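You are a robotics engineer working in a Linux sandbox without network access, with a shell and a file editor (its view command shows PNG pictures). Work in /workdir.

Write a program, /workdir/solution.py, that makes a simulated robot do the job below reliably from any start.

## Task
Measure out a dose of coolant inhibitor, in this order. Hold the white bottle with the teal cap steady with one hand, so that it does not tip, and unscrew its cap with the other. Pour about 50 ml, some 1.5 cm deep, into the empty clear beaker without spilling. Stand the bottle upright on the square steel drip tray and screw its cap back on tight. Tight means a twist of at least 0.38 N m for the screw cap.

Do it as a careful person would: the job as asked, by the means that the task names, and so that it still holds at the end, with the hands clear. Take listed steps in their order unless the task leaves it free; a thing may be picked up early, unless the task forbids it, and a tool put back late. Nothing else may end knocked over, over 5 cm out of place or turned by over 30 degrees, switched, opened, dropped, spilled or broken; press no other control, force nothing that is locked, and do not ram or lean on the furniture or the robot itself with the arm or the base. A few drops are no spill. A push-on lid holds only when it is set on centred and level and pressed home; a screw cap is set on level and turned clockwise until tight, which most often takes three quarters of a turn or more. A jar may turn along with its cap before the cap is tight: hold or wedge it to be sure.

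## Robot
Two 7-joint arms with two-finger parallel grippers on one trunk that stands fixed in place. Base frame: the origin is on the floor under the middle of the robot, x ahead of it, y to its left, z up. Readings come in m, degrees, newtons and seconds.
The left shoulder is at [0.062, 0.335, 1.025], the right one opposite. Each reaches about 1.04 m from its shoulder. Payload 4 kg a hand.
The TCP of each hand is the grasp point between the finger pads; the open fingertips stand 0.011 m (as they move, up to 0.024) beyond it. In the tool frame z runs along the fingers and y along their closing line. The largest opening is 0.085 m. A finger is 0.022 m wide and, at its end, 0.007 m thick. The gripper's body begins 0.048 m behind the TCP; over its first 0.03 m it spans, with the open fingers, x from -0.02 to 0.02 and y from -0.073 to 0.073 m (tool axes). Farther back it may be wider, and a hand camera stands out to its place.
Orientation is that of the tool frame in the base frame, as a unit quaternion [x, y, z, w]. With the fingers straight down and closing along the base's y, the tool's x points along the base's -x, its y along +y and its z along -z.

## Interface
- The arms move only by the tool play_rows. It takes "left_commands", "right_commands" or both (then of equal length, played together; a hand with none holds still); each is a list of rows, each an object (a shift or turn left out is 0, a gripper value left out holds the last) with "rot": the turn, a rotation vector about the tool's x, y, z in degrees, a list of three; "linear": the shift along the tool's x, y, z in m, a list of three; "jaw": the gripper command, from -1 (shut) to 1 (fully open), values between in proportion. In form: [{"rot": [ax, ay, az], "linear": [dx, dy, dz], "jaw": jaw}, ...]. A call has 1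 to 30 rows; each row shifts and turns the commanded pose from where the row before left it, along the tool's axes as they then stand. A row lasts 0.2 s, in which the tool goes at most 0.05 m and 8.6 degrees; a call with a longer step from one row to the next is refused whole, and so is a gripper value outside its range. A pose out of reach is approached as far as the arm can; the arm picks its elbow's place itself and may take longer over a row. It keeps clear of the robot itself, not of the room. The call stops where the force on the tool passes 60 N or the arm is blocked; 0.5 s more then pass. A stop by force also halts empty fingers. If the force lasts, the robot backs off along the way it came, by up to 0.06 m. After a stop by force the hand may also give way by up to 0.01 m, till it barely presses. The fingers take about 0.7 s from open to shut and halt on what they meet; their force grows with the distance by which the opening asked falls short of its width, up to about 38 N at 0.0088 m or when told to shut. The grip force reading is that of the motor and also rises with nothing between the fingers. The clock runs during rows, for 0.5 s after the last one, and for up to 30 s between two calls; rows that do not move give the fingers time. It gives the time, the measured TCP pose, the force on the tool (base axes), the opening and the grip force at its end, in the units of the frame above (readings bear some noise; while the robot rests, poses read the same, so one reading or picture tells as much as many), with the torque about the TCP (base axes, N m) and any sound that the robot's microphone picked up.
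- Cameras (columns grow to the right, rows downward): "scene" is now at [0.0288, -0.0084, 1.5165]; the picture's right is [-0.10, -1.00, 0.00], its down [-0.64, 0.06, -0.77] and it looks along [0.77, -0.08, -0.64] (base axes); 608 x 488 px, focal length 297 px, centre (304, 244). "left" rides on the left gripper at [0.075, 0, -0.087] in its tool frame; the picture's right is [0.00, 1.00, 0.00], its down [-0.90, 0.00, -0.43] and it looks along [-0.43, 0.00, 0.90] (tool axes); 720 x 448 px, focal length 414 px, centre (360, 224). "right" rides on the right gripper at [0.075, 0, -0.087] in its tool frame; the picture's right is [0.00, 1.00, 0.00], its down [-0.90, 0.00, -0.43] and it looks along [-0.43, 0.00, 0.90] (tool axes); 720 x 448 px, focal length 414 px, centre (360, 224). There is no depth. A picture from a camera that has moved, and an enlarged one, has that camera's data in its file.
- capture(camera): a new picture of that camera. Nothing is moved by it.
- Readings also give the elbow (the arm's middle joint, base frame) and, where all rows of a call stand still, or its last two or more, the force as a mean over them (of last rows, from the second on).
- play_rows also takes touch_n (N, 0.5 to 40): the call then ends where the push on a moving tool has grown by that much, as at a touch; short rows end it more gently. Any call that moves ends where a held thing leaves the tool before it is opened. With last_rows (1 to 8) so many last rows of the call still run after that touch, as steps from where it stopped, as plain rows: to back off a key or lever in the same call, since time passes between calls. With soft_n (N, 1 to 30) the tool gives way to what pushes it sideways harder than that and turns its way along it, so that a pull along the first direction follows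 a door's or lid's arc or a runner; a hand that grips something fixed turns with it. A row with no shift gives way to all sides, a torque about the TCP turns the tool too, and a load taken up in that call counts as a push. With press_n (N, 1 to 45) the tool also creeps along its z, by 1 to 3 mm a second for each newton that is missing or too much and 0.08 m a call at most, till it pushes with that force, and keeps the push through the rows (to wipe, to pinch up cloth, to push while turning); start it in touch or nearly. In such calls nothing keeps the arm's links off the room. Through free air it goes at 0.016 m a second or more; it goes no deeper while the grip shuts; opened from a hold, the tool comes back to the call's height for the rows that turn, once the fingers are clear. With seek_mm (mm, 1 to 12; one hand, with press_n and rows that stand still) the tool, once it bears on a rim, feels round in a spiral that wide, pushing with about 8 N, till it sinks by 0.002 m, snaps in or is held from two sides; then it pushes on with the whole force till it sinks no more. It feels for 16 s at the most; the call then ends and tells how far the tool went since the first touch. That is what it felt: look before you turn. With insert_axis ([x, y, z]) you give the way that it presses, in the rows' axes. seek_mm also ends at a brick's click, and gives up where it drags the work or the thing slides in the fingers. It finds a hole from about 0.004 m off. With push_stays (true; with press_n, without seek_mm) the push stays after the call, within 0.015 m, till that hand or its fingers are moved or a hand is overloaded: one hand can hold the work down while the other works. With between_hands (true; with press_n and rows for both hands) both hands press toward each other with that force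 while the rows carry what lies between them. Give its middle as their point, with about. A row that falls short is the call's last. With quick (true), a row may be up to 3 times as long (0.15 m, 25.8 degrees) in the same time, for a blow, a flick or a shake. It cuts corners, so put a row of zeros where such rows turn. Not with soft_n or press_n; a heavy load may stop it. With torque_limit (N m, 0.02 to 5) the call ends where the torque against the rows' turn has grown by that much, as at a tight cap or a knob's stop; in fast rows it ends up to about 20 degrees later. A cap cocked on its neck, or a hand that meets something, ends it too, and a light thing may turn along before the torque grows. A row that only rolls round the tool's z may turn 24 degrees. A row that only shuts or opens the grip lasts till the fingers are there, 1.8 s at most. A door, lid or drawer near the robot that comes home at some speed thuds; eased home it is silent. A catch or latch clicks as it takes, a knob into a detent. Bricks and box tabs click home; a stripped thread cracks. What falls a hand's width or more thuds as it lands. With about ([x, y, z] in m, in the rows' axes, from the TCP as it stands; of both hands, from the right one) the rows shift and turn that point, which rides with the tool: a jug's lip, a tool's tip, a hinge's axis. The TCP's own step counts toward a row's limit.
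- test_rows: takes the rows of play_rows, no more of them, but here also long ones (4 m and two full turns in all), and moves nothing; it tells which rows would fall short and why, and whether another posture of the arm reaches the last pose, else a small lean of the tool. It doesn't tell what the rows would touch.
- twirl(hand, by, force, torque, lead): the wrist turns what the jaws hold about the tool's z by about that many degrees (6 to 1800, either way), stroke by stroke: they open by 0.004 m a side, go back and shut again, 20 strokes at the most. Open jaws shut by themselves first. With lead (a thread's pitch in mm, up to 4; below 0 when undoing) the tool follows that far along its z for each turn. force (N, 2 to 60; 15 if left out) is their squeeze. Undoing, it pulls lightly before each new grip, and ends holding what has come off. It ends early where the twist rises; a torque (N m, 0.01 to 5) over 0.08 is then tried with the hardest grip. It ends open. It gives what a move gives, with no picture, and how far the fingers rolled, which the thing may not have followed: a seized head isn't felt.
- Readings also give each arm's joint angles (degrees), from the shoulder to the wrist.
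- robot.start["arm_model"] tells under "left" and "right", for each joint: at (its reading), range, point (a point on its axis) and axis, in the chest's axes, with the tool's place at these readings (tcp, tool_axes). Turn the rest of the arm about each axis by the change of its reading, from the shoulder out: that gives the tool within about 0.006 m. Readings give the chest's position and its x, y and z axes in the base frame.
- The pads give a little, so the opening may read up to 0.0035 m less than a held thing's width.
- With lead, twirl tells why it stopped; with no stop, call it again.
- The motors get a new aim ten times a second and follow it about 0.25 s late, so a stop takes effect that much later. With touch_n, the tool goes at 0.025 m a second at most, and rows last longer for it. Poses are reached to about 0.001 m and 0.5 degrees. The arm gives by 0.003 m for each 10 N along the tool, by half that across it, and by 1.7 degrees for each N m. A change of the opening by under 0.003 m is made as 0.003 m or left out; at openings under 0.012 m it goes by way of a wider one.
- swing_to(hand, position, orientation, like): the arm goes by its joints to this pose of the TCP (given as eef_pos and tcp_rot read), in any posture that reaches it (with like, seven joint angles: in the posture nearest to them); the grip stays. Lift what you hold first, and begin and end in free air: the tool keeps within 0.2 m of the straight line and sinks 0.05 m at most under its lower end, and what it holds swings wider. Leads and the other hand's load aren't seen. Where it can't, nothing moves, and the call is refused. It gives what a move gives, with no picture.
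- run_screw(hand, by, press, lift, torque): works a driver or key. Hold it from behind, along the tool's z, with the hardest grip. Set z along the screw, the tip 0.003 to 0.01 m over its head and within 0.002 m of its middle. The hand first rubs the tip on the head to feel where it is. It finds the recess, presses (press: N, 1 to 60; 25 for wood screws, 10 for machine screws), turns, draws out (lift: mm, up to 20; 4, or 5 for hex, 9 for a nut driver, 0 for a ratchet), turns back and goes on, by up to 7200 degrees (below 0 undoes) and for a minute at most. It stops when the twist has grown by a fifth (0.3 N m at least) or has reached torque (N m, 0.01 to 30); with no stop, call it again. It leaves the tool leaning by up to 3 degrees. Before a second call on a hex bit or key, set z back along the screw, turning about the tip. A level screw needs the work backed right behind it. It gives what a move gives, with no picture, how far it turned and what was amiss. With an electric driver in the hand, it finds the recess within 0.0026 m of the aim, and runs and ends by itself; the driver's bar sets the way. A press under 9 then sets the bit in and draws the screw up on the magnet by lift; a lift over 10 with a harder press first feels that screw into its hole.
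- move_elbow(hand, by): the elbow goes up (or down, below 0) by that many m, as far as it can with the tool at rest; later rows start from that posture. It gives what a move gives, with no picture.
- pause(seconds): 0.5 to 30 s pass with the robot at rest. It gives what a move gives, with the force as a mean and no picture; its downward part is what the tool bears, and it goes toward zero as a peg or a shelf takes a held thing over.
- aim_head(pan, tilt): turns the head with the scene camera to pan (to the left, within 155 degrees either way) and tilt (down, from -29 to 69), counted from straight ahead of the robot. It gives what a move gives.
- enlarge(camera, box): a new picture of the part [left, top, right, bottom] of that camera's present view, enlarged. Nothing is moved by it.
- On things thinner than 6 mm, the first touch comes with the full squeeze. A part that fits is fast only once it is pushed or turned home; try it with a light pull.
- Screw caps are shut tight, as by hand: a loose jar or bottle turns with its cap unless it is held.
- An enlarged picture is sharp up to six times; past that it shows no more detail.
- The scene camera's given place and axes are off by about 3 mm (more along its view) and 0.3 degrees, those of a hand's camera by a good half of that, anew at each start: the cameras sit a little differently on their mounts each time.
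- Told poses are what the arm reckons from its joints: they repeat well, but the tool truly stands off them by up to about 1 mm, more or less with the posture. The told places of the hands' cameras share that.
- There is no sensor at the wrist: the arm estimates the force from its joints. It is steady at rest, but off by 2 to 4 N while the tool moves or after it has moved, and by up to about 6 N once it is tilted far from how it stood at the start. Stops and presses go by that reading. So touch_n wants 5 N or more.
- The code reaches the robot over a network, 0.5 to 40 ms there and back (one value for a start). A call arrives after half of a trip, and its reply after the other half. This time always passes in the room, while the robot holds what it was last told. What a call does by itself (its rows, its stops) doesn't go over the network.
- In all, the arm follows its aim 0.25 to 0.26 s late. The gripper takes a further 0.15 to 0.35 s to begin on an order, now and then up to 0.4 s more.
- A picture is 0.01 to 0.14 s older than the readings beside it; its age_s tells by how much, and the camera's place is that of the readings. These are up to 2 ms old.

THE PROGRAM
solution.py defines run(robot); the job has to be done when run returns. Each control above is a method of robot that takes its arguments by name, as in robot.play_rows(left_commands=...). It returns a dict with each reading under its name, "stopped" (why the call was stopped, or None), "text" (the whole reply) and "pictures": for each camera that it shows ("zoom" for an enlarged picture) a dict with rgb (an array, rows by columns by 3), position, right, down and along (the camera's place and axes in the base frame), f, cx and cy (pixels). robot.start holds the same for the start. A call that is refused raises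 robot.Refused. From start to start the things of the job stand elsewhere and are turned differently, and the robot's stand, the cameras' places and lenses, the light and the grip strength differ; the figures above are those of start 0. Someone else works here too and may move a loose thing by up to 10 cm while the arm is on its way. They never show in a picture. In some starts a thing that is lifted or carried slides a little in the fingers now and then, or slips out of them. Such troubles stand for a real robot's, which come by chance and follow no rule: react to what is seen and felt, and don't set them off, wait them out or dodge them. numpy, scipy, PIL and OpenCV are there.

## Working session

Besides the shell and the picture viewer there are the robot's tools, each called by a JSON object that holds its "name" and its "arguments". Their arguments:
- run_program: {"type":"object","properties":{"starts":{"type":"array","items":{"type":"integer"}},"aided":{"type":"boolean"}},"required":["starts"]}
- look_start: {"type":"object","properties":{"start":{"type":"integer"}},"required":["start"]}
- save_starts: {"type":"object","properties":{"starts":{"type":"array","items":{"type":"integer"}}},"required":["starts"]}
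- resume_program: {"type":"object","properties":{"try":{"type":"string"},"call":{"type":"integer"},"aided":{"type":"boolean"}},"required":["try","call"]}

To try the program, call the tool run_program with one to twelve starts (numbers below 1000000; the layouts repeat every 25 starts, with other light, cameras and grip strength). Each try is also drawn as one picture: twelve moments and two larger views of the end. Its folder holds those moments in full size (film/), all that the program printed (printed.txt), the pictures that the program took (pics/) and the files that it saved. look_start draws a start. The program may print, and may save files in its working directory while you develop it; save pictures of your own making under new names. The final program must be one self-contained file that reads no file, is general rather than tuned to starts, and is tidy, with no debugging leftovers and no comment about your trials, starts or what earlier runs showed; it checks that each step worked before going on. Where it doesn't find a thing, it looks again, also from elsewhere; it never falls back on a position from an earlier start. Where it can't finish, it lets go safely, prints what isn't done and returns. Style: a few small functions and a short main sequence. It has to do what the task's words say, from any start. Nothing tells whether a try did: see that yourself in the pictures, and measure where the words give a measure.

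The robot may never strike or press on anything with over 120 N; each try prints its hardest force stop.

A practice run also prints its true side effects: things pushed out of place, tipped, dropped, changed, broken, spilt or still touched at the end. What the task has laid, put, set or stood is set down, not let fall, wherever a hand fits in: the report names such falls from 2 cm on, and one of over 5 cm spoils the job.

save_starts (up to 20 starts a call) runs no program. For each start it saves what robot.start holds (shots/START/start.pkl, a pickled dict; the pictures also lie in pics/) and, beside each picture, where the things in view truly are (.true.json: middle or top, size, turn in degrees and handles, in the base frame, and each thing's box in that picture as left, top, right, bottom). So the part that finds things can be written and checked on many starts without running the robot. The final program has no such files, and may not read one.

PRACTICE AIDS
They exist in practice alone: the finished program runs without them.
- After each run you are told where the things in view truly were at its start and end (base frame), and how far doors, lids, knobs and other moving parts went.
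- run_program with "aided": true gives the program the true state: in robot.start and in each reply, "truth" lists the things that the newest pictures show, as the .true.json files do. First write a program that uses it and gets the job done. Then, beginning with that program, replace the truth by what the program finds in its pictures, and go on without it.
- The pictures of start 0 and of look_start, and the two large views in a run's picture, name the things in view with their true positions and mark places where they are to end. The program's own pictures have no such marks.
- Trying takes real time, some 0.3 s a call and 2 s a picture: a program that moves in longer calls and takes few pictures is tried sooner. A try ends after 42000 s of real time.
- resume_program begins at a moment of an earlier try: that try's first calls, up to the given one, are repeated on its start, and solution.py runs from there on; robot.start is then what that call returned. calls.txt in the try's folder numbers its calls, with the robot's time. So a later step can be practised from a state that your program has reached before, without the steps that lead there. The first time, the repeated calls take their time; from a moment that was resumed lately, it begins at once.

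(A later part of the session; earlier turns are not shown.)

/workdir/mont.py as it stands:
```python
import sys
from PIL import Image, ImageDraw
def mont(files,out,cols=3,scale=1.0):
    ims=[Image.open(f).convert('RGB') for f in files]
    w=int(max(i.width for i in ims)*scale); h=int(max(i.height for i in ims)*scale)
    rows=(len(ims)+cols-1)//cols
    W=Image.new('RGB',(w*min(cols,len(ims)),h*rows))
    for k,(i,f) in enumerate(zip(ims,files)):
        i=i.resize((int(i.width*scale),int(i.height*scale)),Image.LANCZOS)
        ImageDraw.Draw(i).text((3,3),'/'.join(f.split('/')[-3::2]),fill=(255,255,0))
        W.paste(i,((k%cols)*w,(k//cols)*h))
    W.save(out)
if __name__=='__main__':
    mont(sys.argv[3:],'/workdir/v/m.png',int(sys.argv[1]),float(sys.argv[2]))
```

```bash
cd /workdir; python sm.py 017
```

```text
== 017_start26 2175s: az6; #105 slide 1.7 slide [-0.0, -0.6, 1.5] lean -0.4 tilt 79; #138 The dose stands 15.5 mm deep.; #140 slide 3.8 slide [-0.7, 0.1, -2.8] lean -1.6 tilt 1; #144 slide 10.0 slide [1.9, 0.1, -9.4] lean -4.3 tilt 3; #148 lower right dz 1.5; #159 lower left dz 1.3
     strokes | 0 1 0 -0 | 96 96 82 3  depth 84.9:0.0 84.8:0.0 86.8:0.0 86.7:7.0 86.7:5.5 86.7:6.0 88.0:8.5 88.0:9.0 89.5:11.5 89.4:16.0 40.4:15.5
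== 017_start28 2364s: #27 fit_beaker q0.21; #38 lower right dz 1.7; az2; #95 slide 1.7 slide [1.6, 0.7, 1.5] lean -1.3 tilt 50; #169 The dose stands 15.5 mm deep.; #180 lower right dz 1.2; #191 lower left dz 2.3
     strokes | -1 -0 -0 -0 | 96 96 80 2  depth 87.9:0.0 87.9:5.0 87.9:4.5 89.4:4.5 89.2:8.0 89.2:10.5 89.2:12.5 89.3:10.0 89.2:12.5 90.4:12.5 90.4:14.5 40.2:15.5
== 017_start40 2215s: #36 lower right dz 0.2; az0; #84 slide 1.5 slide [-1.6, 0.8, 0.5] lean 0.4 tilt 40; #154 The dose stands 18.0 mm deep.; #165 lower right dz 0.5; #177 lower left dz 1.2
     strokes | -1 -0 -1 -0 | 96 96 74 7  depth 83.6:0.0 83.6:0.0 85.1:7.0 85.1:5.5 85.1:6.0 86.5:9.0 86.5:9.5 87.9:11.0 88.0:18.5 39.9:18.0
== 017_start41 3985s: az6; #75 slide 1.6 slide [-1.9, 0.4, 1.2] lean 0.9 tilt 54; az6; az6; #648 The dose stands 35.5 mm deep.; #659 lower right dz 1.3; #670 lower left dz 1.3
     strokes | 0 0 0 0 | 96 96 82 5  depth 84.9:0.0 84.9:0.0 86.5:31.5 40.1:5.0 40.1:5.0 43.6:4.5 43.6:4.5 45.7:4.5 45.7:4.5 48.3:4.5 48.3:4.5 50.9:4.5 50.9:4.5 53.6:4.5 53.5:4.5 55.6:4.5 55.6:4.5 58.1:4.5 58.0:4.5 60.8:4.5 60.8:4.5 62.8:4.5 62.8:4.5 65.3:5.0 65.2:4.5 68.1:4.5 68.2:4.5 70.5:4.5 70.3:4.5 72.4:4.5 72.4:4.5 74.8:4.5 74.8:4.5 76.0:5.0 76.1:4.5 77.3:4.5 77.3:4.5 79.2:4.5 79.1:4.5 80.7:4.5 80.7:4.5 82.1:4.5 82.1:4.5 83.5:4.5 83.5:4.5 85.5:4.5 85.5:5.5 85.5:5.0 86.6:6.5 86.5:8.0 86.5:8.0 87.9:11.5 87.9:15.0 40.4:13.0 40.4:13.0 43.6:13.5 43.6:13.5 43.6:13.5 43.6:13.5 44.9:13.5 44.9:13.5 44.9:13.5 44.9:13.5 45.3:13.5 45.3:13.5 45.9:13.5 45.8:13.5 46.6:13.5 46.6:13.5 47.0:13.5 47.0:13.5 47.0:13.5 47.0:13.5 48.3:13.5 48.3:13.5 48.3:13.5 48.3:13.5 48.8:13.5 48.8:13.5 49.6:13.5 49.7:13.5 49.6:13.5 49.7:13.5 50.6:13.5 50.6:13.5 50.9:13.5 50.9:13.5 51.4:13.5 51.4:13.5 52.2:13.5 52.2:13.5 52.1:13.5 52.1:13.5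 53.1:13.5 53.1:13.5 53.5:13.5 53.5:13.5 54.0:13.5 53.9:13.5 54.5:13.5 54.4:13.5 54.8:13.5 54.9:13.5 55.7:13.5 55.7:13.5 56.1:13.5 55.9:13.5 56.4:13.5 56.4:13.5 57.1:13.5 57.1:13.5 57.1:13.5 57.1:13.5 58.0:13.5 58.0:13.5 58.8:13.5 58.6:13.5 59.2:13.5 59.2:13.5 59.2:13.5 59.2:13.5 59.9:13.5 60.0:13.5 60.3:13.5 60.3:13.5 60.8:13.5 60.8:13.5 61.6:13.5 61.6:13.5 62.2:13.5 62.1:13.5 62.4:13.5 62.4:13.5 62.9:13.5 62.9:13.5 63.4:13.5 63.4:13.5 63.8:13.5 63.8:13.5 64.7:13.5 64.7:13.5 64.7:13.5 64.7:13.5 65.7:13.5 65.7:13.5 66.1:13.5 66.1:13.5 66.1:13.5 66.1:13.5 67.2:13.5 67.2:13.5 67.4:13.5 67.4:13.5 67.9:13.5 67.8:13.5 68.4:13.5 68.4:13.5 68.9:13.5 69.0:13.5 69.5:13.5 69.6:13.5 69.9:13.5 69.9:13.5 70.5:13.5 70.5:13.5 70.9:13.5 70.9:13.5 71.4:13.5 71.4:13.5 71.8:13.5 71.8:13.5 72.4:13.5 72.4:13.5 73.1:13.5 73.1:13.5 73.5:13.5 73.5:13.5 73.9:13.5 74.0:13.5 74.3:13.5 74.3:13.5 74.9:13.5 74.9:13.5 75.4:13.5 75.4:13.5 75.9:13.5 75.8:13.5 76.7:13.5 76.6:13.5 77.2:13.5 77.2:13.5 77.0:13.5 77.1:13.5 78.0:13.5 77.9:13.5 78.7:13.5 78.7:13.5 78.7:13.5 78.7:13.5 79.5:13.5 79.5:13.5 80.0:13.5 80.0:13.5 80.6:13.5 80.6:13.5 81.2:13.5 81.1:13.5 81.0:13.5 81.0:13.5 82.2:13.5 82.0:13.5 82.6:13.5 82.5:13.5 83.1:13.5 83.1:13.5 83.1:13.5 83.1:13.5 84.0:13.5 84.0:13.5 84.6:13.5 84.6:13.5 85.1:13.5 85.0:13.5 85.7:13.5 85.5:13.5 86.0:13.5 85.9:13.5 86.3:13.5 86.4:3.5 86.3:5.5 86.3:4.0 86.3:5.5 86.3:5.0 88.2:5.0 88.2:3.5 88.2:3.5 89.2:3.5 89.1:3.5 91.1:3.5 91.0:3.5 92.5:3.5 92.5:2.5 92.5:3.5 92.5:3.5 93.9:4.5 93.9:3.5 93.9:3.5 95.5:3.5 95.5:3.5 96.9:3.0 96.9:3.0 98.5:3.0 98.3:3.5 99.8:10.5 99.8:3.5 99.8:3.5 101.7:3.5 101.7:3.5 40.0:35.5
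== 017_start42 2307s: az0; #70 slide 1.9 slide [0.1, 1.6, 0.9] lean -0.2 tilt 47; #100 fit_held_bottle q0.63; #121 fit_held_bottle q0.65; #145 The dose stands 16.0 mm deep.; #152 slide 0.3 slide [-0.2, 0.3, 0.1] lean 0.2 tilt 1; #156 lower right dz 1.7; #167 lower left dz 0.9
     strokes | -1 -0 -0 -0 | 96 96 76 6  depth 89.6:5.5 89.6:7.0 89.6:8.5 89.6:13.0 89.6:12.5 90.1:12.0 90.2:12.5 90.7:14.0 90.7:15.5 40.1:16.0
== 017_start43 2586s: #25 fit_beaker q-0.13; #31 slide 5.1 slide [-0.7, -0.1, -4.1] lean -2.0 tilt 2; #35 lower right dz 0.3; #72 slide 1.0 slide [2.4, 0.4, 0.2] lean -1.3 tilt 1; az6; #83 slide 2.7 slide [3.3, 0.1, -2.6] lean -2.3 tilt 40; #167 The dose stands 17.5 mm deep.; #173 slide 4.3 slide [3.1, 0.3, -4.1] lean -3.6 tilt 1; #177 lower right dz 1.1; #189 lower left dz 14.7
     strokes | 0 0 0 0 | 96 96 67 14 2  depth 86.8:0.0 86.8:8.5 86.8:4.0 86.8:6.0 86.8:7.0 86.8:8.0 q0.58 87.8:11.0 q0.58 87.8:9.0 q0.58 87.8:11.0 q0.59 87.8:11.5 q0.59 88.9:12.5 q0.58 88.9:12.5 q0.58 89.7:15.0 q0.56 40.3:17.5
== 017_start44 2422s: az4; #64 slide 1.5 slide [-0.0, 1.4, 0.0] lean 0.5 tilt 43; #141 The dose stands 15.0 mm deep.; #151 lower right dz 1.5; #162 lower left dz 1.2
     strokes | -0 0 0 0 | 96 96 82 8 2  depth 86.8:0.0 86.9:6.0 86.9:7.0 86.9:10.0 86.9:9.0 86.9:10.0 87.4:11.0 87.4:12.5 87.4:13.5 87.4:13.0 88.4:15.5 40.1:15.0
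== 017_start45 2150s: #52 slide 11.1 slide [-15.1, -0.3, 4.5] lean 4.3 tilt 4; #56 slide 9.0 slide [-12.3, -0.6, 1.6] lean 3.0 tilt 1; az23; #63 fit_held_bottle q0.65; #69 fit_held_bottle q0.64; #72 fit_held_bottle q0.63; #75 fit_held_bottle q0.64; #87 fit_held_bottle q0.47; #87 slide inf slide [-11.3, -0.1, -3.0] lean 2.5 tilt 67; #90 slide 8.8 slide [-11.1, -0.3, -2.9] lean 2.5 tilt 70; #145 The dose stands 17.5 mm deep.; #155 lower right dz 2.2; #167 lower left dz 10.9; #168 ! play_rows None [('heard', 'thud')]; #170 fit_cap q0.06; #170 seat_cap RAISED Unfinished('the cap is not on the bottle'); #170 Trouble: the cap is not on the bottle.; #170 Not done: screw the cap on tight.
     strokes | -0 0 -0 2 |  depth 88.0:0.0 q0.52 88.0:6.5 q0.52 88.0:6.5 q0.53 89.5:6.5 q0.53 89.4:10.5 q0.49 89.4:7.5 q0.52 89.4:10.5 q0.51 89.4:10.5 q0.51 90.7:13.5 q0.48 90.7:13.5 q0.49 91.4:20.0 q0.46 40.1:17.5
== 017_start46 2354s: #27 fit_beaker q-0.02; #38 lower right dz 0.5; az3; #122 slide 1.7 slide [1.8, 1.2, -0.0] lean -0.5 tilt 76; #161 The dose stands 15.5 mm deep.; #171 lower right dz 0.8; #183 lower left dz 12.5
     strokes | -1 -1 -0 -0 | 96 96 67 15 2  depth 86.5:0.0 86.4:4.5 86.4:6.5 86.4:9.0 86.4:8.5 88.2:8.5 88.2:9.5 88.2:13.5 88.2:15.0 40.0:15.5
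== 017_start47 2769s: #34 lower right dz 0.6; az0; az0; #260 The dose stands 17.5 mm deep.; #271 lower right dz 1.1; #283 lower left dz 2.9
     strokes | -0 -1 -0 -0 | 96 96 81 2  depth 84.9:0.0 84.9:0.0 86.8:17.5 39.8:5.5 39.8:5.5 43.4:5.5 43.4:5.0 45.7:5.5 45.7:5.5 48.0:5.5 47.9:5.5 50.2:5.5 50.2:5.5 52.6:5.5 52.6:5.5 54.8:5.5 54.7:5.5 56.6:5.5 56.6:5.5 59.4:5.5 59.3:5.5 61.2:5.5 61.2:5.5 63.7:5.5 63.7:5.5 66.0:5.5 66.0:5.5 67.6:5.0 67.6:5.5 70.4:5.5 70.4:5.5 72.7:5.5 72.7:5.5 74.2:5.5 74.2:5.5 75.9:5.5 75.9:5.0 77.4:5.5 77.4:5.5 79.0:5.5 78.9:5.5 80.7:5.5 80.7:5.5 81.8:5.5 81.8:5.5 83.6:5.0 83.6:5.5 84.9:5.0 84.9:7.0 84.9:4.5 84.9:5.5 84.9:5.0 86.4:6.0 86.4:6.5 88.0:9.5 88.0:10.0 89.3:11.0 89.3:16.0 40.2:17.5
== 017_start48 2713s: #13 fit_bottle q0.63; #28 fit_beaker q0.23; #40 lower right dz 0.7; #84 slide 1.8 slide [-0.5, 0.4, 0.4] lean -1.1 tilt 0; az0; #166 The dose stands 17.0 mm deep.; #173 slide 3.7 slide [0.1, -0.3, -2.9] lean -2.1 tilt 1; #175 slide 6.0 slide [2.1, -0.2, -5.4] lean -3.9 tilt 2; #177 lower right dz 1.9; #189 lower left dz 11.3; #233 lower left dz 11.2
     strokes | -1 -1 -0 -0 | 96 4 -1 -0 4 2 96 96 74 8 2  depth 85.2:0.0 85.1:5.0 85.1:6.0 85.1:8.0 85.1:7.5 86.5:8.5 86.5:11.0 86.5:10.0 86.5:13.0 86.5:12.5 87.4:14.0 87.4:15.5 39.6:17.0
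== 017_start49 2819s: #28 fit_beaker q0.59; #36 lower right dz 0.6; #80 slide 2.6 slide [3.0, 0.2, -2.5] lean -2.3 tilt 2; az0; #105 slide 5.3 slide [1.8, 0.7, -4.8] lean -3.2 tilt 64; #108 slide 7.0 slide [6.2, 0.8, -6.5] lean -6.4 tilt 67; az0; #150 slide 8.7 slide [7.0, 0.8, -7.9] lean -7.7 tilt 40; #255 The dose stands 15.5 mm deep.; #257 slide 13.5 slide [1.0, 0.2, -10.4] lean -7.7 tilt 0; #262 slide 17.4 slide [3.8, 0.2, -14.8] lean -9.8 tilt 2; #264 fit_held_bottle q0.64; #264 slide 22.8 slide [2.4, -0.1, -21.0] lean -8.4 tilt 1; #266 lower right dz 1.9; #278 lower left dz 10.4
     strokes | -1 -0 -1 -0 | 96 96 80 2  depth 83.5:0.0 83.6:0.0 85.0:28.5 40.2:5.0 40.1:4.5 43.6:5.0 43.6:5.0 45.8:5.0 45.8:5.0 48.3:5.0 48.3:4.5 50.3:5.0 50.3:5.0 52.8:5.0 52.8:4.5 55.6:5.0 55.5:5.0 57.6:5.0 57.5:5.0 60.0:4.5 60.0:5.0 62.5:4.0 62.5:5.0 62.5:4.5 64.8:5.0 64.7:5.0 67.3:4.5 67.2:4.5 69.4:4.5 69.4:4.5 72.1:4.5 72.0:5.0 74.2:4.5 74.2:5.0 75.5:4.5 75.5:5.0 77.0:5.0 77.0:5.0 78.5:5.0 78.5:5.0 80.3:5.0 80.3:5.0 81.5:4.5 81.5:5.0 83.6:5.0 q0.57 83.5:5.5 q0.58 84.5:5.5 q0.57 84.4:7.0 q0.58 84.4:6.5 q0.55 86.4:8.5 86.4:11.0 86.4:13.5 86.4:12.0 86.4:13.5 86.4:14.0 86.4:15.0 40.2:15.5
```

```bash
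cd /workdir; cat pc.py; grep -n "liquid_depth" runs/017_start41/log.txt | awk '{print $0}' | sed -n '16,32p'; grep -n "liquid_depth" runs/017_start41/log.txt | tail -45 | cut -c1-110
```

```text
import sys,glob,os
from mont import mont
def pic(d,n):
    F=[f for f in sorted(glob.glob(d+'/pics/*.png')) if not os.path.basename(f).startswith('000')]
    N=[int(l.split()[0]) for l in open(d+'/calls.txt') if l.split()[3] in('capture','enlarge')]
    return min(zip(N,F),key=lambda x:abs(x[0]-n))[1]
if __name__=='__main__':
    fs=[]
    for a in sys.argv[3:]:
        d,ns=a.split(':'); fs+=[pic('runs/'+d,int(n)) for n in ns.split(',')]
    mont(fs,'v/m.png',int(sys.argv[1]),float(sys.argv[2]))
48:[ 718 111.2 #110] liquid_depth 0.0 wet False tilt 82.0 mean 0.000 q0.92
49:[ 796 112.2 #113] liquid_depth 0.0 wet False tilt 83.5 mean 0.000 q0.92
50:[ 880 113.3 #116] liquid_depth 0.0 wet True tilt 84.9 mean 0.018 q0.84
51:[ 990 114.4 #118] liquid_depth 0.0 wet True tilt 84.9 mean 0.022 q0.86
52:[1108 115.5 #121] liquid_depth 31.5 wet True tilt 86.5 mean 0.041 q0.78
53:[1283 118.2 #123] liquid_depth 5.0 wet True tilt 40.1 mean 0.038 q0.97
54:[1287 119.3 #125] liquid_depth 5.0 wet True tilt 40.1 mean 0.038 q0.98
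57:[1311 125.8 #134] liquid_depth 4.5 wet True tilt 43.6 mean 0.038 q0.97
58:[1316 126.9 #136] liquid_depth 4.5 wet True tilt 43.6 mean 0.038 q0.97
59:[1319 127.8 #138] liquid_depth 4.5 wet True tilt 45.7 mean 0.038 q0.97
60:[1324 128.9 #140] liquid_depth 4.5 wet True tilt 45.7 mean 0.038 q0.97
61:[1327 129.7 #142] liquid_depth 4.5 wet True tilt 48.3 mean 0.038 q0.97
62:[1332 130.8 #144] liquid_depth 4.5 wet True tilt 48.3 mean 0.038 q0.97
63:[1337 131.8 #146] liquid_depth 4.5 wet True tilt 50.9 mean 0.038 q0.97
64:[1341 133.0 #148] liquid_depth 4.5 wet True tilt 50.9 mean 0.038 q0.97
65:[1345 133.8 #150] liquid_depth 4.5 wet True tilt 53.6 mean 0.038 q0.97
66:[1350 134.9 #152] liquid_depth 4.5 wet True tilt 53.5 mean 0.038 q0.97
268:[3086 339.7 #559] liquid_depth 13.5 wet True tilt 83.1 mean 0.046 q0.90
269:[3094 340.5 #561] liquid_depth 13.5 wet True tilt 83.1 mean 0.046 q0.92
270:[3105 341.6 #563] liquid_depth 13.5 wet True tilt 83.1 mean 0.046 q0.93
271:[3113 342.5 #565] liquid_depth 13.5 wet True tilt 84.0 mean 0.046 q0.87
272:[3126 343.6 #567] liquid_depth 13.5 wet True tilt 84.0 mean 0.046 q0.91
273:[3135 344.4 #569] liquid_depth 13.5 wet True tilt 84.6 mean 0.046 q0.80
274:[3147 345.5 #571] liquid_depth 13.5 wet True tilt 84.6 mean 0.046 q0.81
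275:[3154 346.4 #573] liquid_depth 13.5 wet True tilt 85.1 mean 0.046 q0.85
276:[3166 347.5 #575] liquid_depth 13.5 wet True tilt 85.0 mean 0.046 q0.84
277:[3172 348.3 #577] liquid_depth 13.5 wet True tilt 85.7 mean 0.046 q0.78
278:[3185 349.4 #579] liquid_depth 13.5 wet True tilt 85.5 mean 0.046 q0.78
279:[3194 350.3 #581] liquid_depth 13.5 wet True tilt 86.0 mean 0.046 q0.80
280:[3211 351.4 #583] liquid_depth 13.5 wet True tilt 85.9 mean 0.047 q0.81
281:[3225 352.2 #585] liquid_depth 13.5 wet True tilt 86.3 mean 0.047 q0.80
282:[3243 353.4 #587] liquid_depth 3.5 wet True tilt 86.4 mean 0.042 q0.80
283:[3262 354.5 #589] liquid_depth 5.5 wet True tilt 86.3 mean 0.042 q0.81
284:[3280 355.6 #591] liquid_depth 4.0 wet True tilt 86.3 mean 0.042 q0.80
285:[3300 356.8 #593] liquid_depth 5.5 wet True tilt 86.3 mean 0.043 q0.81
286:[3319 357.9 #595] liquid_depth 5.0 wet True tilt 86.3 mean 0.042 q0.81
287:[3334 358.7 #597] liquid_depth 5.0 wet True tilt 88.2 mean 0.044 q0.79
288:[3356 359.9 #599] liquid_depth 3.5 wet True tilt 88.2 mean 0.042 q0.79
289:[3376 361.0 #601] liquid_depth 3.5 wet True tilt 88.2 mean 0.043 q0.79
290:[3391 361.9 #603] liquid_depth 3.5 wet True tilt 89.2 mean 0.043 q0.80
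291:[3412 363.0 #605] liquid_depth 3.5 wet True tilt 89.1 mean 0.047 q0.79
292:[3427 363.9 #607] liquid_depth 3.5 wet True tilt 91.1 mean 0.048 q0.77
293:[3446 365.0 #609] liquid_depth 3.5 wet True tilt 91.0 mean 0.053 q0.77
294:[3460 365.8 #611] liquid_depth 3.5 wet True tilt 92.5 mean 0.054 q0.80
295:[3478 366.9 #613] liquid_depth 2.5 wet True tilt 92.5 mean 0.058 q0.79
296:[3494 368.0 #615] liquid_depth 3.5 wet True tilt 92.5 mean 0.060 q0.80
297:[3511 369.2 #617] liquid_depth 3.5 wet True tilt 92.5 mean 0.062 q0.78
298:[3523 370.0 #619] liquid_depth 4.5 wet True tilt 93.9 mean 0.060 q0.79
299:[3539 371.1 #621] liquid_depth 3.5 wet True tilt 93.9 mean 0.063 q0.78
300:[3555 372.3 #623] liquid_depth 3.5 wet True tilt 93.9 mean 0.064 q0.78
301:[3566 373.1 #625] liquid_depth 3.5 wet True tilt 95.5 mean 0.063 q0.78
302:[3581 374.3 #627] liquid_depth 3.5 wet True tilt 95.5 mean 0.064 q0.79
303:[3593 375.1 #629] liquid_depth 3.0 wet True tilt 96.9 mean 0.065 q0.78
304:[3607 376.2 #631] liquid_depth 3.0 wet True tilt 96.9 mean 0.065 q0.77
305:[3618 377.1 #633] liquid_depth 3.0 wet True tilt 98.5 mean 0.066 q0.77
306:[3630 378.2 #635] liquid_depth 3.5 wet True tilt 98.3 mean 0.067 q0.78
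307:[3640 379.0 #637] liquid_depth 10.5 wet True tilt 99.8 mean 0.067 q0.80
308:[3651 380.2 #639] liquid_depth 3.5 wet True tilt 99.8 mean 0.069 q0.80
309:[3663 381.3 #641] liquid_depth 3.5 wet True tilt 99.8 mean 0.070 q0.77
310:[3672 382.1 #643] liquid_depth 3.5 wet True tilt 101.7 mean 0.070 q0.76
311:[3682 383.2 #645] liquid_depth 3.5 wet True tilt 101.7 mean 0.071 q0.77
312:[3706 386.5 #647] liquid_depth 35.5 wet True tilt 40.0 mean 0.069 q0.97
```

```bash
cd /workdir; for s in 45 43 46 48 49 40; do echo == $s; grep -A14 "== screw the cap" runs/017_start$s/log.txt | cut -c1-260; done
```

```text
== 45
[2119 148.5 #160] == screw the cap on tight
[2119 148.5 #161] stroke_ends [-46.  50.]
[2131 152.8 #164] fit_cap [579.0, 311.0, 902.0] q0.84 moved [0.0, -0.4, -0.2] err [0.2, 0.0, 0.8]
[2131 152.8 #164] fit_neck [617.0, 353.0, 867.0] q0.96 moved [-0.5, -4.4, 0.0] err [-1.0, -0.6, -1.0]
[2140 156.0 #166]    ! play_rows stopped in row 5 (left hand): the force on the tool changed by as much as was asked; the commanded pose now li []
[2143 157.2 #167]    ! play_rows stopped in row 3 (left hand): the force on the tool changed by as much as was asked; the commanded pose now li []
[2143 157.2 #167] lower left dz 10.9
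[2146 158.3 #168]    ! play_rows None [('heard', 'thud')]
[2150 159.2 #170] fit_cap [632.0, 342.0, 883.0] q0.06 moved [15.4, -11.6, 15.8] err [-79.6, -113.3, 175.8]
[2150 159.2 #170] seat_cap RAISED Unfinished('the cap is not on the bottle')
[2150 159.2 #170] Trouble: the cap is not on the bottle.
[2150 159.2 #170] Not done: screw the cap on tight.
== 43
[2444 176.2 #182] == screw the cap on tight
[2445 176.2 #183] stroke_ends [-63.  33.]
[2457 181.1 #186] fit_cap [563.0, 148.0, 911.0] q0.76 moved [-3.7, -2.7, 8.5] err [1.0, 0.8, 4.1]
[2457 181.1 #186] fit_neck [616.0, 185.0, 867.0] q0.96 moved [-0.9, 1.8, 0.0] err [1.1, 1.1, -1.0]
[2466 185.1 #188]    ! play_rows stopped in row 4 (left hand): the force on the tool changed by as much as was asked; the commanded pose now li []
[2469 186.3 #189]    ! play_rows stopped in row 4 (left hand): the force on the tool changed by as much as was asked; the commanded pose now li []
[2469 186.3 #189] lower left dz 14.7
[2475 189.3 #192] fit_cap [615.0, 185.0, 871.0] q0.90 moved [-0.8, -0.3, 4.4] err [0.2, 0.9, 0.4]
[2476 189.3 #193] seat_cap l [615.8, 184.6, 901.6] az32.6 F[0.5, 0.9, 0.0] T[-0.31, -0.07, -0.1] w0.0676 q[31, 24, 4, 78, 26, 65, -69] | R F[-1.6, 1.5, -0.1] T[-0.08, -0.24, -0.31]
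          cap-b [0.0, 0.0, 3.0] yaw 35.0/9.0 tilt 0/0 bz 0.868
[2499 198.7 #197] twist l [615.6, 185.6, 868.8] az-62.9 F[-2.5, 0.3, 0.3] T[0.0, -0.22, 0.25] w0.0464 q[-23, 31, -39, 80, -6, 57, 56] | R F[-2.1, 1.7, 3.9] T[-0.24, -0.1, -0.35]
          cap-b [0.0, 0.0, 2.0] yaw -61.0/9.0 tilt 0/0 bz 0.869
[2528 212.4 #202] twist l [616.4, 184.2, 868.2] az-63.3 F[-2.2, 0.3, 1.1] T[-0.32, 0.05, 0.32] w0.0467 q[-13, 28, -21, 82, -20, 58, 68] | R F[-2.9, 1.2, 1.5] T[-0.06, -0.53, -0.45]
          cap-b [0.0, 0.0, 1.0] yaw -158.0/9.0 tilt 0/0 bz 0.868
[2557 226.2 #206]    ! play_rows stopped in row 19 (left hand): the torque grew by the amount asked; the commanded pose is now the measured one []
== 46
[2214 175.3 #176] == screw the cap on tight
[2215 175.3 #177] stroke_ends [-53.  43.]
[2227 180.0 #180] fit_cap [705.0, 232.0, 902.0] q0.81 moved [-1.6, 0.9, 0.7] err [-0.4, 0.3, 1.4]
[2228 180.0 #180] fit_neck [752.0, 278.0, 867.0] q0.94 moved [2.6, 4.1, 0.0] err [0.1, 1.0, -1.0]
[2236 183.5 #182]    ! play_rows stopped in row 5 (left hand): the force on the tool changed by as much as was asked; the commanded pose now li []
[2240 184.7 #183]    ! play_rows stopped in row 4 (left hand): the force on the tool changed by as much as was asked; the commanded pose now li []
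[2240 184.7 #183] lower left dz 12.5
[2246 186.8 #186] fit_cap [752.0, 277.0, 872.0] q0.87 moved [-0.5, -0.8, 5.1] err [-0.4, 0.1, 1.1]
[2247 186.8 #187] seat_cap l [752.9, 277.9, 902.1] az42.8 F[-0.1, -0.2, -0.1] T[-0.05, 0.18, -0.1] w0.0680 q[22, 42, 17, 47, 13, 74, -56] | R F[-1.8, -0.7, -0.3] T[0.14, 0.04, -0.15]
          cap-b [0.0, 0.0, 3.0] yaw 12.0/-21.0 tilt 0/0 bz 0.868
[2269 195.5 #191] twist l [751.8, 277.6, 869.1] az-53.2 F[0.0, -2.4, -1.1] T[-0.15, -0.16, 0.21] w0.0464 q[-19, 46, -31, 51, -2, 69, 54] | R F[-2.7, 0.8, 0.9] T[-0.01, 0.02, -0.03]
          cap-b [0.0, 1.0, 2.0] yaw -84.0/-21.0 tilt 0/0 bz 0.868
[2297 207.8 #196] twist l [752.4, 278.1, 868.5] az-53.2 F[-0.2, -1.1, -0.7] T[0.0, -0.09, 0.07] w0.0464 q[-19, 46, -30, 51, -3, 68, 55] | R F[-1.7, 1.1, 1.6] T[-0.12, 0.31, 0.06]
          cap-b [0.0, 0.0, 1.0] yaw -179.0/-21.0 tilt 0/0 bz 0.868
[2321 218.8 #200]    ! play_rows stopped in row 19 (left hand): the torque grew by the amount asked; the commanded pose is now the measured one []
== 48
[2417 184.3 #182] == screw the cap on tight
[2418 184.3 #183] stroke_ends [-47.  49.]
[2434 190.2 #186] fit_cap [685.0, 301.0, 904.0] q0.80 moved [-1.1, -1.1, 1.8] err [-0.6, -1.4, 1.8]
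[2434 190.2 #186] fit_neck [726.0, 349.0, 867.0] q0.96 moved [0.0, 0.8, 0.0] err [-0.1, -1.1, -1.0]
[2442 193.6 #188]    ! play_rows stopped in row 5 (left hand): the force on the tool changed by as much as was asked; the commanded pose now li []
[2445 194.8 #189]    ! play_rows stopped in row 3 (left hand): the force on the tool changed by as much as was asked; the commanded pose now li []
[2445 194.8 #189] lower left dz 11.3
[2450 196.8 #192] fit_cap [723.0, 344.0, 873.0] q0.69 moved [-3.1, -5.2, 5.8] err [-0.2, -1.3, 12.8]
[2461 202.2 #195]    ! play_rows stopped in row 8 (left hand): the force on the tool changed by as much as was asked; the commanded pose now li []
[2465 203.3 #197] seat_cap l [724.7, 345.6, 878.7] az48.8 F[0.7, -0.7, -1.0] T[-0.13, 0.02, -0.04] w0.0680 q[20, 38, 22, 60, 11, 66, -57] | R F[0.3, 1.3, 0.7] T[0.45, -0.11, 0.66]
          cap-b [-2.0, -4.0, 7.0] yaw -159.0/163.0 tilt 26/1 bz 0.868
[2486 211.8 #201] twist l [725.1, 352.5, 871.1] az-47.0 F[-2.0, 1.1, 1.7] T[0.06, 0.0, 0.08] w0.0460 q[-26, 41, -27, 59, -7, 66, 57] | R F[1.8, -2.1, 0.4] T[0.71, -0.08, 0.63]
          cap-b [-3.0, 3.0, 10.0] yaw 107.0/163.0 tilt 25/1 bz 0.868
[2502 219.1 #205]    ! play_rows stopped in row 3 (left hand): the torque grew by the amount asked; the commanded pose is now the measured one []
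[2503 219.1 #206] twist l [723.8, 351.9, 870.8] az44.8 F[-0.4, 0.3, 1.1] T[-0.29, 0.08, 0.01] w0.0492 q[20, 37, 22, 64, 12, 62, -54] | R F[0.4, 0.0, 0.5] T[0.49, -0.13, 0.56]
== 49
[2698 222.3 #271] == screw the cap on tight
[2699 222.3 #272] stroke_ends [-55.  41.]
[2711 227.2 #275] fit_cap [672.0, 217.0, 903.0] q0.84 moved [0.1, 0.0, 0.0] err [-0.8, -0.2, -0.5]
[2711 227.2 #275] fit_neck [719.0, 258.0, 867.0] q0.94 moved [0.4, 1.9, 0.0] err [-0.3, 0.2, -1.0]
[2719 230.9 #277]    ! play_rows stopped in row 6 (left hand): the force on the tool changed by as much as was asked; the commanded pose now li []
[2722 232.1 #278]    ! play_rows stopped in row 4 (left hand): the force on the tool changed by as much as was asked; the commanded pose now li []
[2722 232.1 #278] lower left dz 10.4
[2728 234.4 #281] fit_cap [718.0, 258.0, 871.0] q0.87 moved [-0.4, -0.4, 4.1] err [-0.6, -0.1, 0.1]
[2728 234.4 #282] seat_cap l [718.3, 258.3, 902.1] az41.0 F[-0.6, -0.8, 0.1] T[0.11, 0.16, 0.32] w0.0680 q[27, 37, 20, 57, 13, 70, -57] | R F[-0.2, 0.5, -1.5] T[0.59, -0.16, 0.02]
          cap-b [0.0, 0.0, 3.0] yaw -141.0/-176.0 tilt 0/0 bz 0.868
[2749 244.1 #286] twist l [718.7, 259.5, 869.5] az-54.5 F[-1.2, -3.3, 2.5] T[0.36, -0.13, 0.18] w0.0464 q[-19, 41, -29, 60, -6, 65, 56] | R F[0.0, 1.4, -0.6] T[0.44, -0.19, -0.06]
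          cap-b [0.0, 0.0, 2.0] yaw 123.0/-176.0 tilt 0/0 bz 0.868
[2778 257.2 #291] twist l [717.8, 259.1, 869.0] az-54.9 F[-1.0, -0.3, -0.5] T[0.31, -0.16, 0.2] w0.0464 q[-19, 41, -28, 60, -7, 65, 56] | R F[0.3, -1.4, -1.5] T[0.53, -0.25, 0.11]
          cap-b [1.0, 0.0, 1.0] yaw 27.0/-176.0 tilt 0/0 bz 0.868
[2803 269.8 #295]    ! play_rows stopped in row 23 (left hand): the torque grew by the amount asked; the commanded pose is now the measured one []
== 40
[2071 167.7 #170] == screw the cap on tight
[2071 167.7 #171] stroke_ends [-53.  43.]
[2085 172.4 #174] fit_cap [702.0, 234.0, 902.0] q0.83 moved [-0.8, -0.9, 0.0] err [-0.1, -1.4, 0.4]
[2085 172.4 #174] fit_neck [748.0, 276.0, 867.0] q0.96 moved [1.8, 1.1, 0.0] err [0.5, -0.8, -1.0]
[2095 176.0 #176]    ! play_rows stopped in row 6 (left hand): the force on the tool changed by as much as was asked; the commanded pose now li []
[2101 178.1 #177]    ! play_rows stopped in row 7 (left hand): the force on the tool changed by as much as was asked; the commanded pose now li []
[2101 178.1 #177] lower left dz 1.2
[2107 180.3 #180] fit_cap [748.0, 276.0, 871.0] q0.88 moved [-0.8, -0.4, 4.0] err [-0.3, -1.2, 0.0]
[2109 180.3 #181] seat_cap l [747.8, 275.0, 901.5] az42.9 F[-0.2, 1.7, 0.7] T[-0.28, 0.01, -0.1] w0.0685 q[21, 42, 14, 48, 15, 74, -57] | R F[-0.2, 1.6, -2.7] T[0.21, -0.3, -0.19]
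          cap-b [0.0, 0.0, 3.0] yaw -2.0/-38.0 tilt 0/0 bz 0.868
[2133 188.8 #185] twist l [749.1, 276.5, 869.5] az-53.0 F[-0.2, -1.6, -2.2] T[-0.5, -0.03, 0.03] w0.0464 q[-20, 46, -33, 51, -1, 68, 53] | R F[0.9, 4.3, -1.2] T[0.18, -0.11, -0.24]
          cap-b [0.0, 0.0, 3.0] yaw -98.0/-38.0 tilt 0/0 bz 0.868
[2164 200.8 #190] twist l [747.2, 277.5, 867.9] az-53.3 F[-0.6, 2.3, -1.7] T[-0.27, -0.06, 0.0] w0.0468 q[-20, 46, -33, 51, 0, 68, 53] | R F[-0.6, 2.3, -2.2] T[0.16, -0.27, -0.19]
          cap-b [1.0, 0.0, 1.0] yaw 165.0/-38.0 tilt 0/0 bz 0.868
[2195 213.0 #194]    ! play_rows stopped in row 21 (left hand): the torque grew by the amount asked; the commanded pose is now the measured one []
```

```bash
cd /workdir; for r in 013 014 016 017; do for d in runs/${r}_*; do echo -n "$d: "; grep -A12 "== screw" $d/log.txt | grep -E "fit_cap|fit_neck|lower left" | head -3 | sed -E 's/.*\] (fit_cap|fit_neck) \[[^]]*\]/\1/; s/.*#[0-9]+\] lower/lower/' | tr '\n' ';'; echo; done; done; grep -l seek runs/*/calls.txt | head; grep -rn seek old/*.py | head -3
```

```text
runs/013_start0: fit_cap q0.86 moved [-0.2, 0.0, -0.6] err [0.4, 0.7, 0.0];fit_neck q0.93 moved [0.9, 1.9, 0.0] err [0.6, 0.7, -1.0];
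runs/013_start1: fit_cap q0.85 moved [-1.0, -0.7, 0.3] err [0.2, -0.3, 0.5];fit_neck q0.92 moved [0.5, 0.5, 0.0] err [0.0, 0.1, -1.0];
runs/013_start6: fit_cap q0.83 moved [-2.3, -0.4, 0.0] err [1.1, -0.5, 0.3];fit_neck q0.95 moved [3.4, 0.9, 0.0] err [0.8, -0.2, -1.0];
runs/014_start10: fit_cap q0.84 moved [-1.7, -1.8, 0.8] err [-0.6, -0.5, -0.6];fit_neck q0.93 moved [-1.0, -0.1, 0.0] err [-0.5, -1.0, -1.0];
runs/014_start12: fit_cap q0.82 moved [0.7, -0.4, -0.2] err [-0.1, 0.3, 0.9];fit_neck q0.92 moved [-0.5, -0.8, 0.0] err [0.9, 0.7, -1.0];
runs/014_start17: fit_cap q0.48 moved [-3.0, -3.8, 5.8] err [0.4, 1.5, 2.9];fit_neck q0.94 moved [-0.8, -0.3, 0.0] err [0.7, 2.2, -2.0];fit_cap q0.48 moved [-0.5, -0.4, -1.7] err [1.1, 1.2, 1.3];
runs/014_start2: fit_cap q0.85 moved [-0.4, 0.3, -0.1] err [0.4, -0.4, -0.2];fit_neck q0.95 moved [1.1, 1.0, 0.0] err [0.1, -0.5, -1.0];
runs/014_start20: fit_cap q0.89 moved [-1.0, -0.5, 0.4] err [1.0, 0.6, -0.3];fit_neck q0.96 moved [1.5, 3.1, 0.0] err [-0.0, 0.1, -1.0];
runs/014_start22: fit_cap q0.91 moved [-1.3, 0.7, -0.1] err [-1.0, -1.3, -1.2];fit_neck q0.96 moved [-2.5, -1.0, 0.0] err [-1.1, -0.1, -1.0];
runs/014_start3: fit_cap q0.85 moved [-2.0, -1.1, -0.1] err [-1.2, -0.2, -0.6];fit_neck q0.96 moved [-1.8, 0.4, 0.0] err [-0.3, 0.5, -1.0];fit_cap q0.85 moved [0.3, -0.2, 0.1] err [-0.4, 0.6, 0.1];
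runs/014_start4: fit_cap q0.85 moved [-1.1, -1.6, -0.8] err [-0.1, -0.5, 2.4];fit_neck q0.96 moved [-0.2, 1.9, 0.0] err [-0.5, 1.0, -1.0];fit_cap q0.85 moved [0.6, -0.5, 0.0] err [-0.8, 0.1, 2.3];
runs/014_start5: fit_cap q0.86 moved [-0.1, 0.3, 0.2] err [-0.3, -0.8, 1.0];fit_neck q0.94 moved [0.4, 0.9, 0.0] err [0.1, -0.1, -1.0];
runs/014_start7: fit_cap q0.82 moved [-1.2, -0.2, 2.5] err [0.5, -0.1, 0.9];fit_neck q0.95 moved [2.0, 2.5, 0.0] err [0.3, 0.7, -1.0];
runs/014_start8: fit_cap q0.83 moved [-3.8, -1.0, 3.0] err [-0.1, -0.3, 2.0];fit_neck q0.94 moved [3.8, 1.6, 0.0] err [1.2, 0.5, -1.0];fit_cap q0.85 moved [0.2, -0.7, 0.2] err [-0.1, 0.2, 1.9];
runs/014_start9: fit_cap q0.82 moved [-1.8, -1.8, -0.2] err [0.6, 0.4, 1.1];fit_neck q0.94 moved [0.5, 0.8, 0.0] err [0.9, 0.9, -1.0];
runs/016_start11: fit_cap q0.86 moved [-0.6, 0.2, 0.4] err [-0.1, -1.1, 1.1];fit_neck q0.93 moved [2.1, 0.3, 0.0] err [1.4, -0.5, -1.0];lower left dz 11.9;
runs/016_start13: fit_cap q0.87 moved [-0.5, -0.2, 3.6] err [0.6, -1.4, 3.3];fit_neck q0.95 moved [3.6, 2.5, 0.0] err [1.0, -1.1, -1.0];lower left dz 3.5;
runs/016_start14: fit_cap q0.85 moved [-1.0, 0.6, 0.4] err [0.8, 0.0, 0.1];fit_neck q0.96 moved [1.9, 0.1, 0.0] err [0.4, -0.1, -1.0];lower left dz 1.4;
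runs/016_start15: fit_cap q0.80 moved [-0.1, 0.1, 0.1] err [-0.1, 0.7, 1.4];fit_neck q0.93 moved [2.6, 3.9, 0.0] err [0.4, 0.8, -1.0];lower left dz 2.1;
runs/016_start16: fit_cap q0.88 moved [-0.2, 0.9, 0.3] err [-1.8, -1.3, -1.5];fit_neck q0.95 moved [-3.2, -3.6, 0.0] err [-2.0, -1.3, -1.0];lower left dz 0.3;
runs/016_start18: fit_cap q0.85 moved [-0.8, -0.7, 1.7] err [0.5, -0.5, 0.7];fit_neck q0.95 moved [0.4, -1.4, 0.0] err [1.3, -0.2, -1.0];lower left dz 1.8;
runs/016_start19: fit_cap q0.86 moved [-0.3, -0.1, 0.2] err [0.1, -0.6, -0.5];fit_neck q0.94 moved [0.5, -1.3, 0.0] err [-0.1, 0.2, -1.0];lower left dz 0.9;
runs/016_start20: fit_cap q0.91 moved [-1.1, -2.1, 2.2] err [0.3, 0.7, -0.2];fit_neck q0.96 moved [0.5, 1.4, 0.0] err [-0.1, 1.0, -1.0];lower left dz 1.4;
runs/016_start21: fit_cap q0.84 moved [-1.1, -1.0, 2.2] err [0.1, 0.2, 1.0];fit_neck q0.96 moved [0.9, 1.5, 0.0] err [0.0, -0.1, -1.0];lower left dz 1.2;
runs/016_start23: fit_cap q0.85 moved [-2.1, -1.3, 1.5] err [0.2, 1.3, 0.2];fit_neck q0.95 moved [0.9, 2.0, 0.0] err [0.5, 1.8, -1.0];lower left dz 1.3;
runs/016_start24: fit_cap q0.84 moved [-0.7, 0.6, 0.3] err [-0.3, -0.8, -1.5];fit_neck q0.94 moved [1.0, -0.1, 0.0] err [0.2, -0.5, -1.0];lower left dz -0.2;
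runs/016_start4: fit_cap q0.89 moved [-0.9, -0.5, 1.8] err [-0.9, 0.5, 0.4];fit_neck q0.96 moved [2.2, 5.4, 0.0] err [0.0, 1.0, -1.0];lower left dz -0.0;
runs/017_start26: fit_cap q0.89 moved [-1.1, -0.7, 2.4] err [-0.2, -0.2, 0.7];fit_neck q0.96 moved [-0.4, 2.2, 0.0] err [-0.7, 0.8, -1.0];lower left dz 1.3;
runs/017_start28: fit_cap q0.83 moved [0.0, -0.4, 0.6] err [0.9, -0.1, 1.5];fit_neck q0.96 moved [-1.4, -2.6, 0.0] err [0.7, 0.6, -1.0];lower left dz 2.3;
runs/017_start40: fit_cap q0.83 moved [-0.8, -0.9, 0.0] err [-0.1, -1.4, 0.4];fit_neck q0.96 moved [1.8, 1.1, 0.0] err [0.5, -0.8, -1.0];lower left dz 1.2;
runs/017_start41: fit_cap q0.84 moved [-0.4, -0.8, 0.2] err [0.3, -0.1, 0.6];fit_neck q0.95 moved [-1.0, -2.9, 0.0] err [0.3, -0.7, -1.0];lower left dz 1.3;
runs/017_start42: fit_cap q0.88 moved [-0.5, 0.7, 0.2] err [1.0, 1.1, -0.2];fit_neck q0.97 moved [1.0, 0.4, 0.0] err [1.5, 1.2, -1.0];lower left dz 0.9;
runs/017_start43: fit_cap q0.76 moved [-3.7, -2.7, 8.5] err [1.0, 0.8, 4.1];fit_neck q0.96 moved [-0.9, 1.8, 0.0] err [1.1, 1.1, -1.0];lower left dz 14.7;
runs/017_start44: fit_cap q0.88 moved [-0.3, 0.3, 0.5] err [0.3, 1.0, -0.0];fit_neck q0.94 moved [2.1, 4.0, 0.0] err [0.0, 1.3, -1.0];lower left dz 1.2;
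runs/017_start45: fit_cap q0.84 moved [0.0, -0.4, -0.2] err [0.2, 0.0, 0.8];fit_neck q0.96 moved [-0.5, -4.4, 0.0] err [-1.0, -0.6, -1.0];lower left dz 10.9;
runs/017_start46: fit_cap q0.81 moved [-1.6, 0.9, 0.7] err [-0.4, 0.3, 1.4];fit_neck q0.94 moved [2.6, 4.1, 0.0] err [0.1, 1.0, -1.0];lower left dz 12.5;
runs/017_start47: fit_cap q0.81 moved [1.2, 0.1, 0.5] err [-0.2, -0.5, 2.0];fit_neck q0.92 moved [3.2, 2.4, 0.0] err [0.6, 0.5, -1.0];lower left dz 2.9;
runs/017_start48: fit_cap q0.80 moved [-1.1, -1.1, 1.8] err [-0.6, -1.4, 1.8];fit_neck q0.96 moved [0.0, 0.8, 0.0] err [-0.1, -1.1, -1.0];lower left dz 11.3;
runs/017_start49: fit_cap q0.84 moved [0.1, 0.0, 0.0] err [-0.8, -0.2, -0.5];fit_neck q0.94 moved [0.4, 1.9, 0.0] err [-0.3, 0.2, -1.0];lower left dz 10.4;
```

```bash
cd /workdir; python pc.py 4 0.6 017_start41:113,116,118,121,123,581,587,595,609,625,645,647
```

```text
(no output)
```

View /workdir/v/m.png

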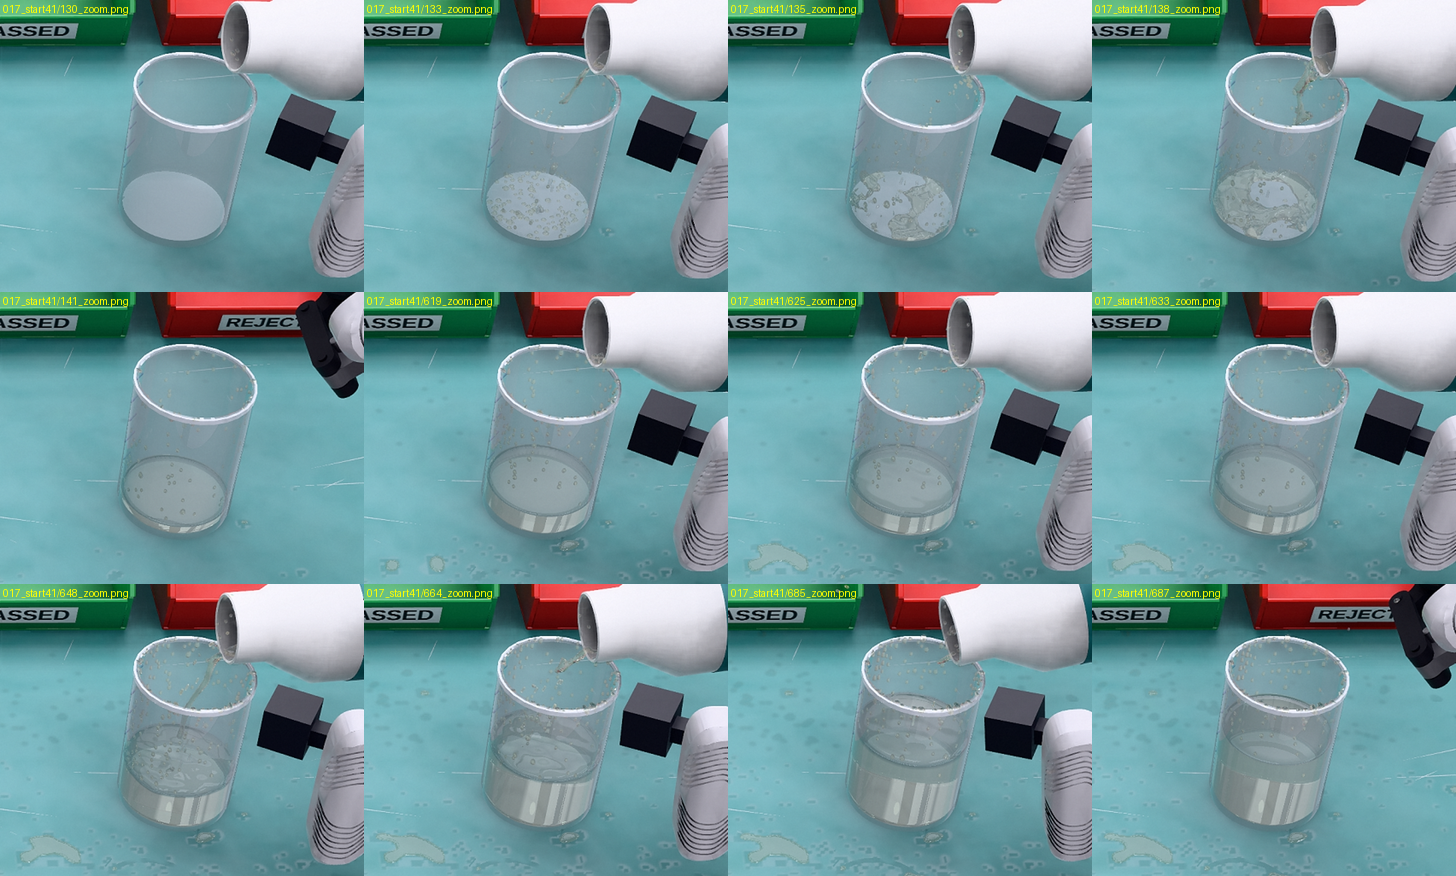

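```bash
cd /workdir; python pc.py 4 0.6 017_start26:137 017_start28:168 017_start40:153 017_start42:144 017_start43:166 017_start44:140 017_start45:144 017_start46:160 017_start47:259 017_start48:165 017_start49:254 017_start41:300; cp v/m.png v/m1.png; grep -n "liquid_depth" runs/017_start41/log.txt | awk '{print $4,$6,$10}' | tr '\n' ';' | cut -c1-3000
```

```text
#65] 0.0 43.6;#68] 0.0 46.9;#71] 0.0 50.2;#74] 0.0 54.2;#77] 0.0 56.9;#80] 0.0 60.7;#83] 0.0 64.3;#86] 0.0 67.3;#89] 0.0 70.4;#92] 0.0 72.2;#95] 0.0 74.4;#98] 0.0 76.2;#101] 0.0 77.2;#104] 0.0 79.3;#107] 0.0 80.5;#110] 0.0 82.0;#113] 0.0 83.5;#116] 0.0 84.9;#118] 0.0 84.9;liquid_depth wet mean;liquid_depth wet mean;liquid_depth wet mean;liquid_depth wet mean;liquid_depth wet mean;liquid_depth wet mean;liquid_depth wet mean;liquid_depth wet mean;liquid_depth wet mean;liquid_depth wet mean;liquid_depth wet mean;liquid_depth wet mean;liquid_depth wet mean;liquid_depth wet mean;liquid_depth wet mean;liquid_depth wet mean;liquid_depth wet mean;liquid_depth wet mean;liquid_depth wet mean;liquid_depth wet mean;liquid_depth wet mean;liquid_depth wet mean;liquid_depth wet mean;liquid_depth wet mean;liquid_depth wet mean;liquid_depth wet mean;liquid_depth wet mean;liquid_depth wet mean;liquid_depth wet mean;liquid_depth wet mean;liquid_depth wet mean;liquid_depth wet mean;liquid_depth wet mean;liquid_depth wet mean;liquid_depth wet mean;liquid_depth wet mean;liquid_depth wet mean;liquid_depth wet mean;liquid_depth wet mean;liquid_depth wet mean;liquid_depth wet mean;liquid_depth wet mean;liquid_depth wet mean;liquid_depth wet mean;liquid_depth wet mean;liquid_depth wet mean;liquid_depth wet mean;liquid_depth wet mean;liquid_depth wet mean;liquid_depth wet mean;liquid_depth wet mean;liquid_depth wet mean;liquid_depth wet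 mean;liquid_depth wet mean;liquid_depth wet mean;liquid_depth wet mean;liquid_depth wet mean;liquid_depth wet mean;liquid_depth wet mean;liquid_depth wet mean;liquid_depth wet mean;liquid_depth wet mean;liquid_depth wet mean;liquid_depth wet mean;liquid_depth wet mean;liquid_depth wet mean;liquid_depth wet mean;liquid_depth wet mean;liquid_depth wet mean;liquid_depth wet mean;liquid_depth wet mean;liquid_depth wet mean;liquid_depth wet mean;liquid_depth wet mean;liquid_depth wet mean;liquid_depth wet mean;liquid_depth wet mean;liquid_depth wet mean;liquid_depth wet mean;liquid_depth wet mean;liquid_depth wet mean;liquid_depth wet mean;liquid_depth wet mean;liquid_depth wet mean;liquid_depth wet mean;liquid_depth wet mean;liquid_depth wet mean;liquid_depth wet mean;liquid_depth wet mean;liquid_depth wet mean;liquid_depth wet mean;liquid_depth wet mean;liquid_depth wet mean;liquid_depth wet mean;liquid_depth wet mean;liquid_depth wet mean;liquid_depth wet mean;liquid_depth wet mean;liquid_depth wet mean;liquid_depth wet mean;liquid_depth wet mean;liquid_depth wet mean;liquid_depth wet mean;liquid_depth wet mean;liquid_depth wet mean;liquid_depth wet mean;liquid_depth wet mean;liquid_depth wet mean;liquid_depth wet mean;liquid_depth wet mean;liquid_depth wet mean;liquid_depth wet mean;liquid_depth wet mean;liquid_depth wet mean;liquid_depth wet mean;liquid_depth wet mean;liquid_depth wet mean;liquid_depth wet mean;liquid_depth wet mean;liquid_depth wet mean;liquid_depth wet mean;liquid_depth wet mean;liquid_depth wet mean;liquid_depth wet mean
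```

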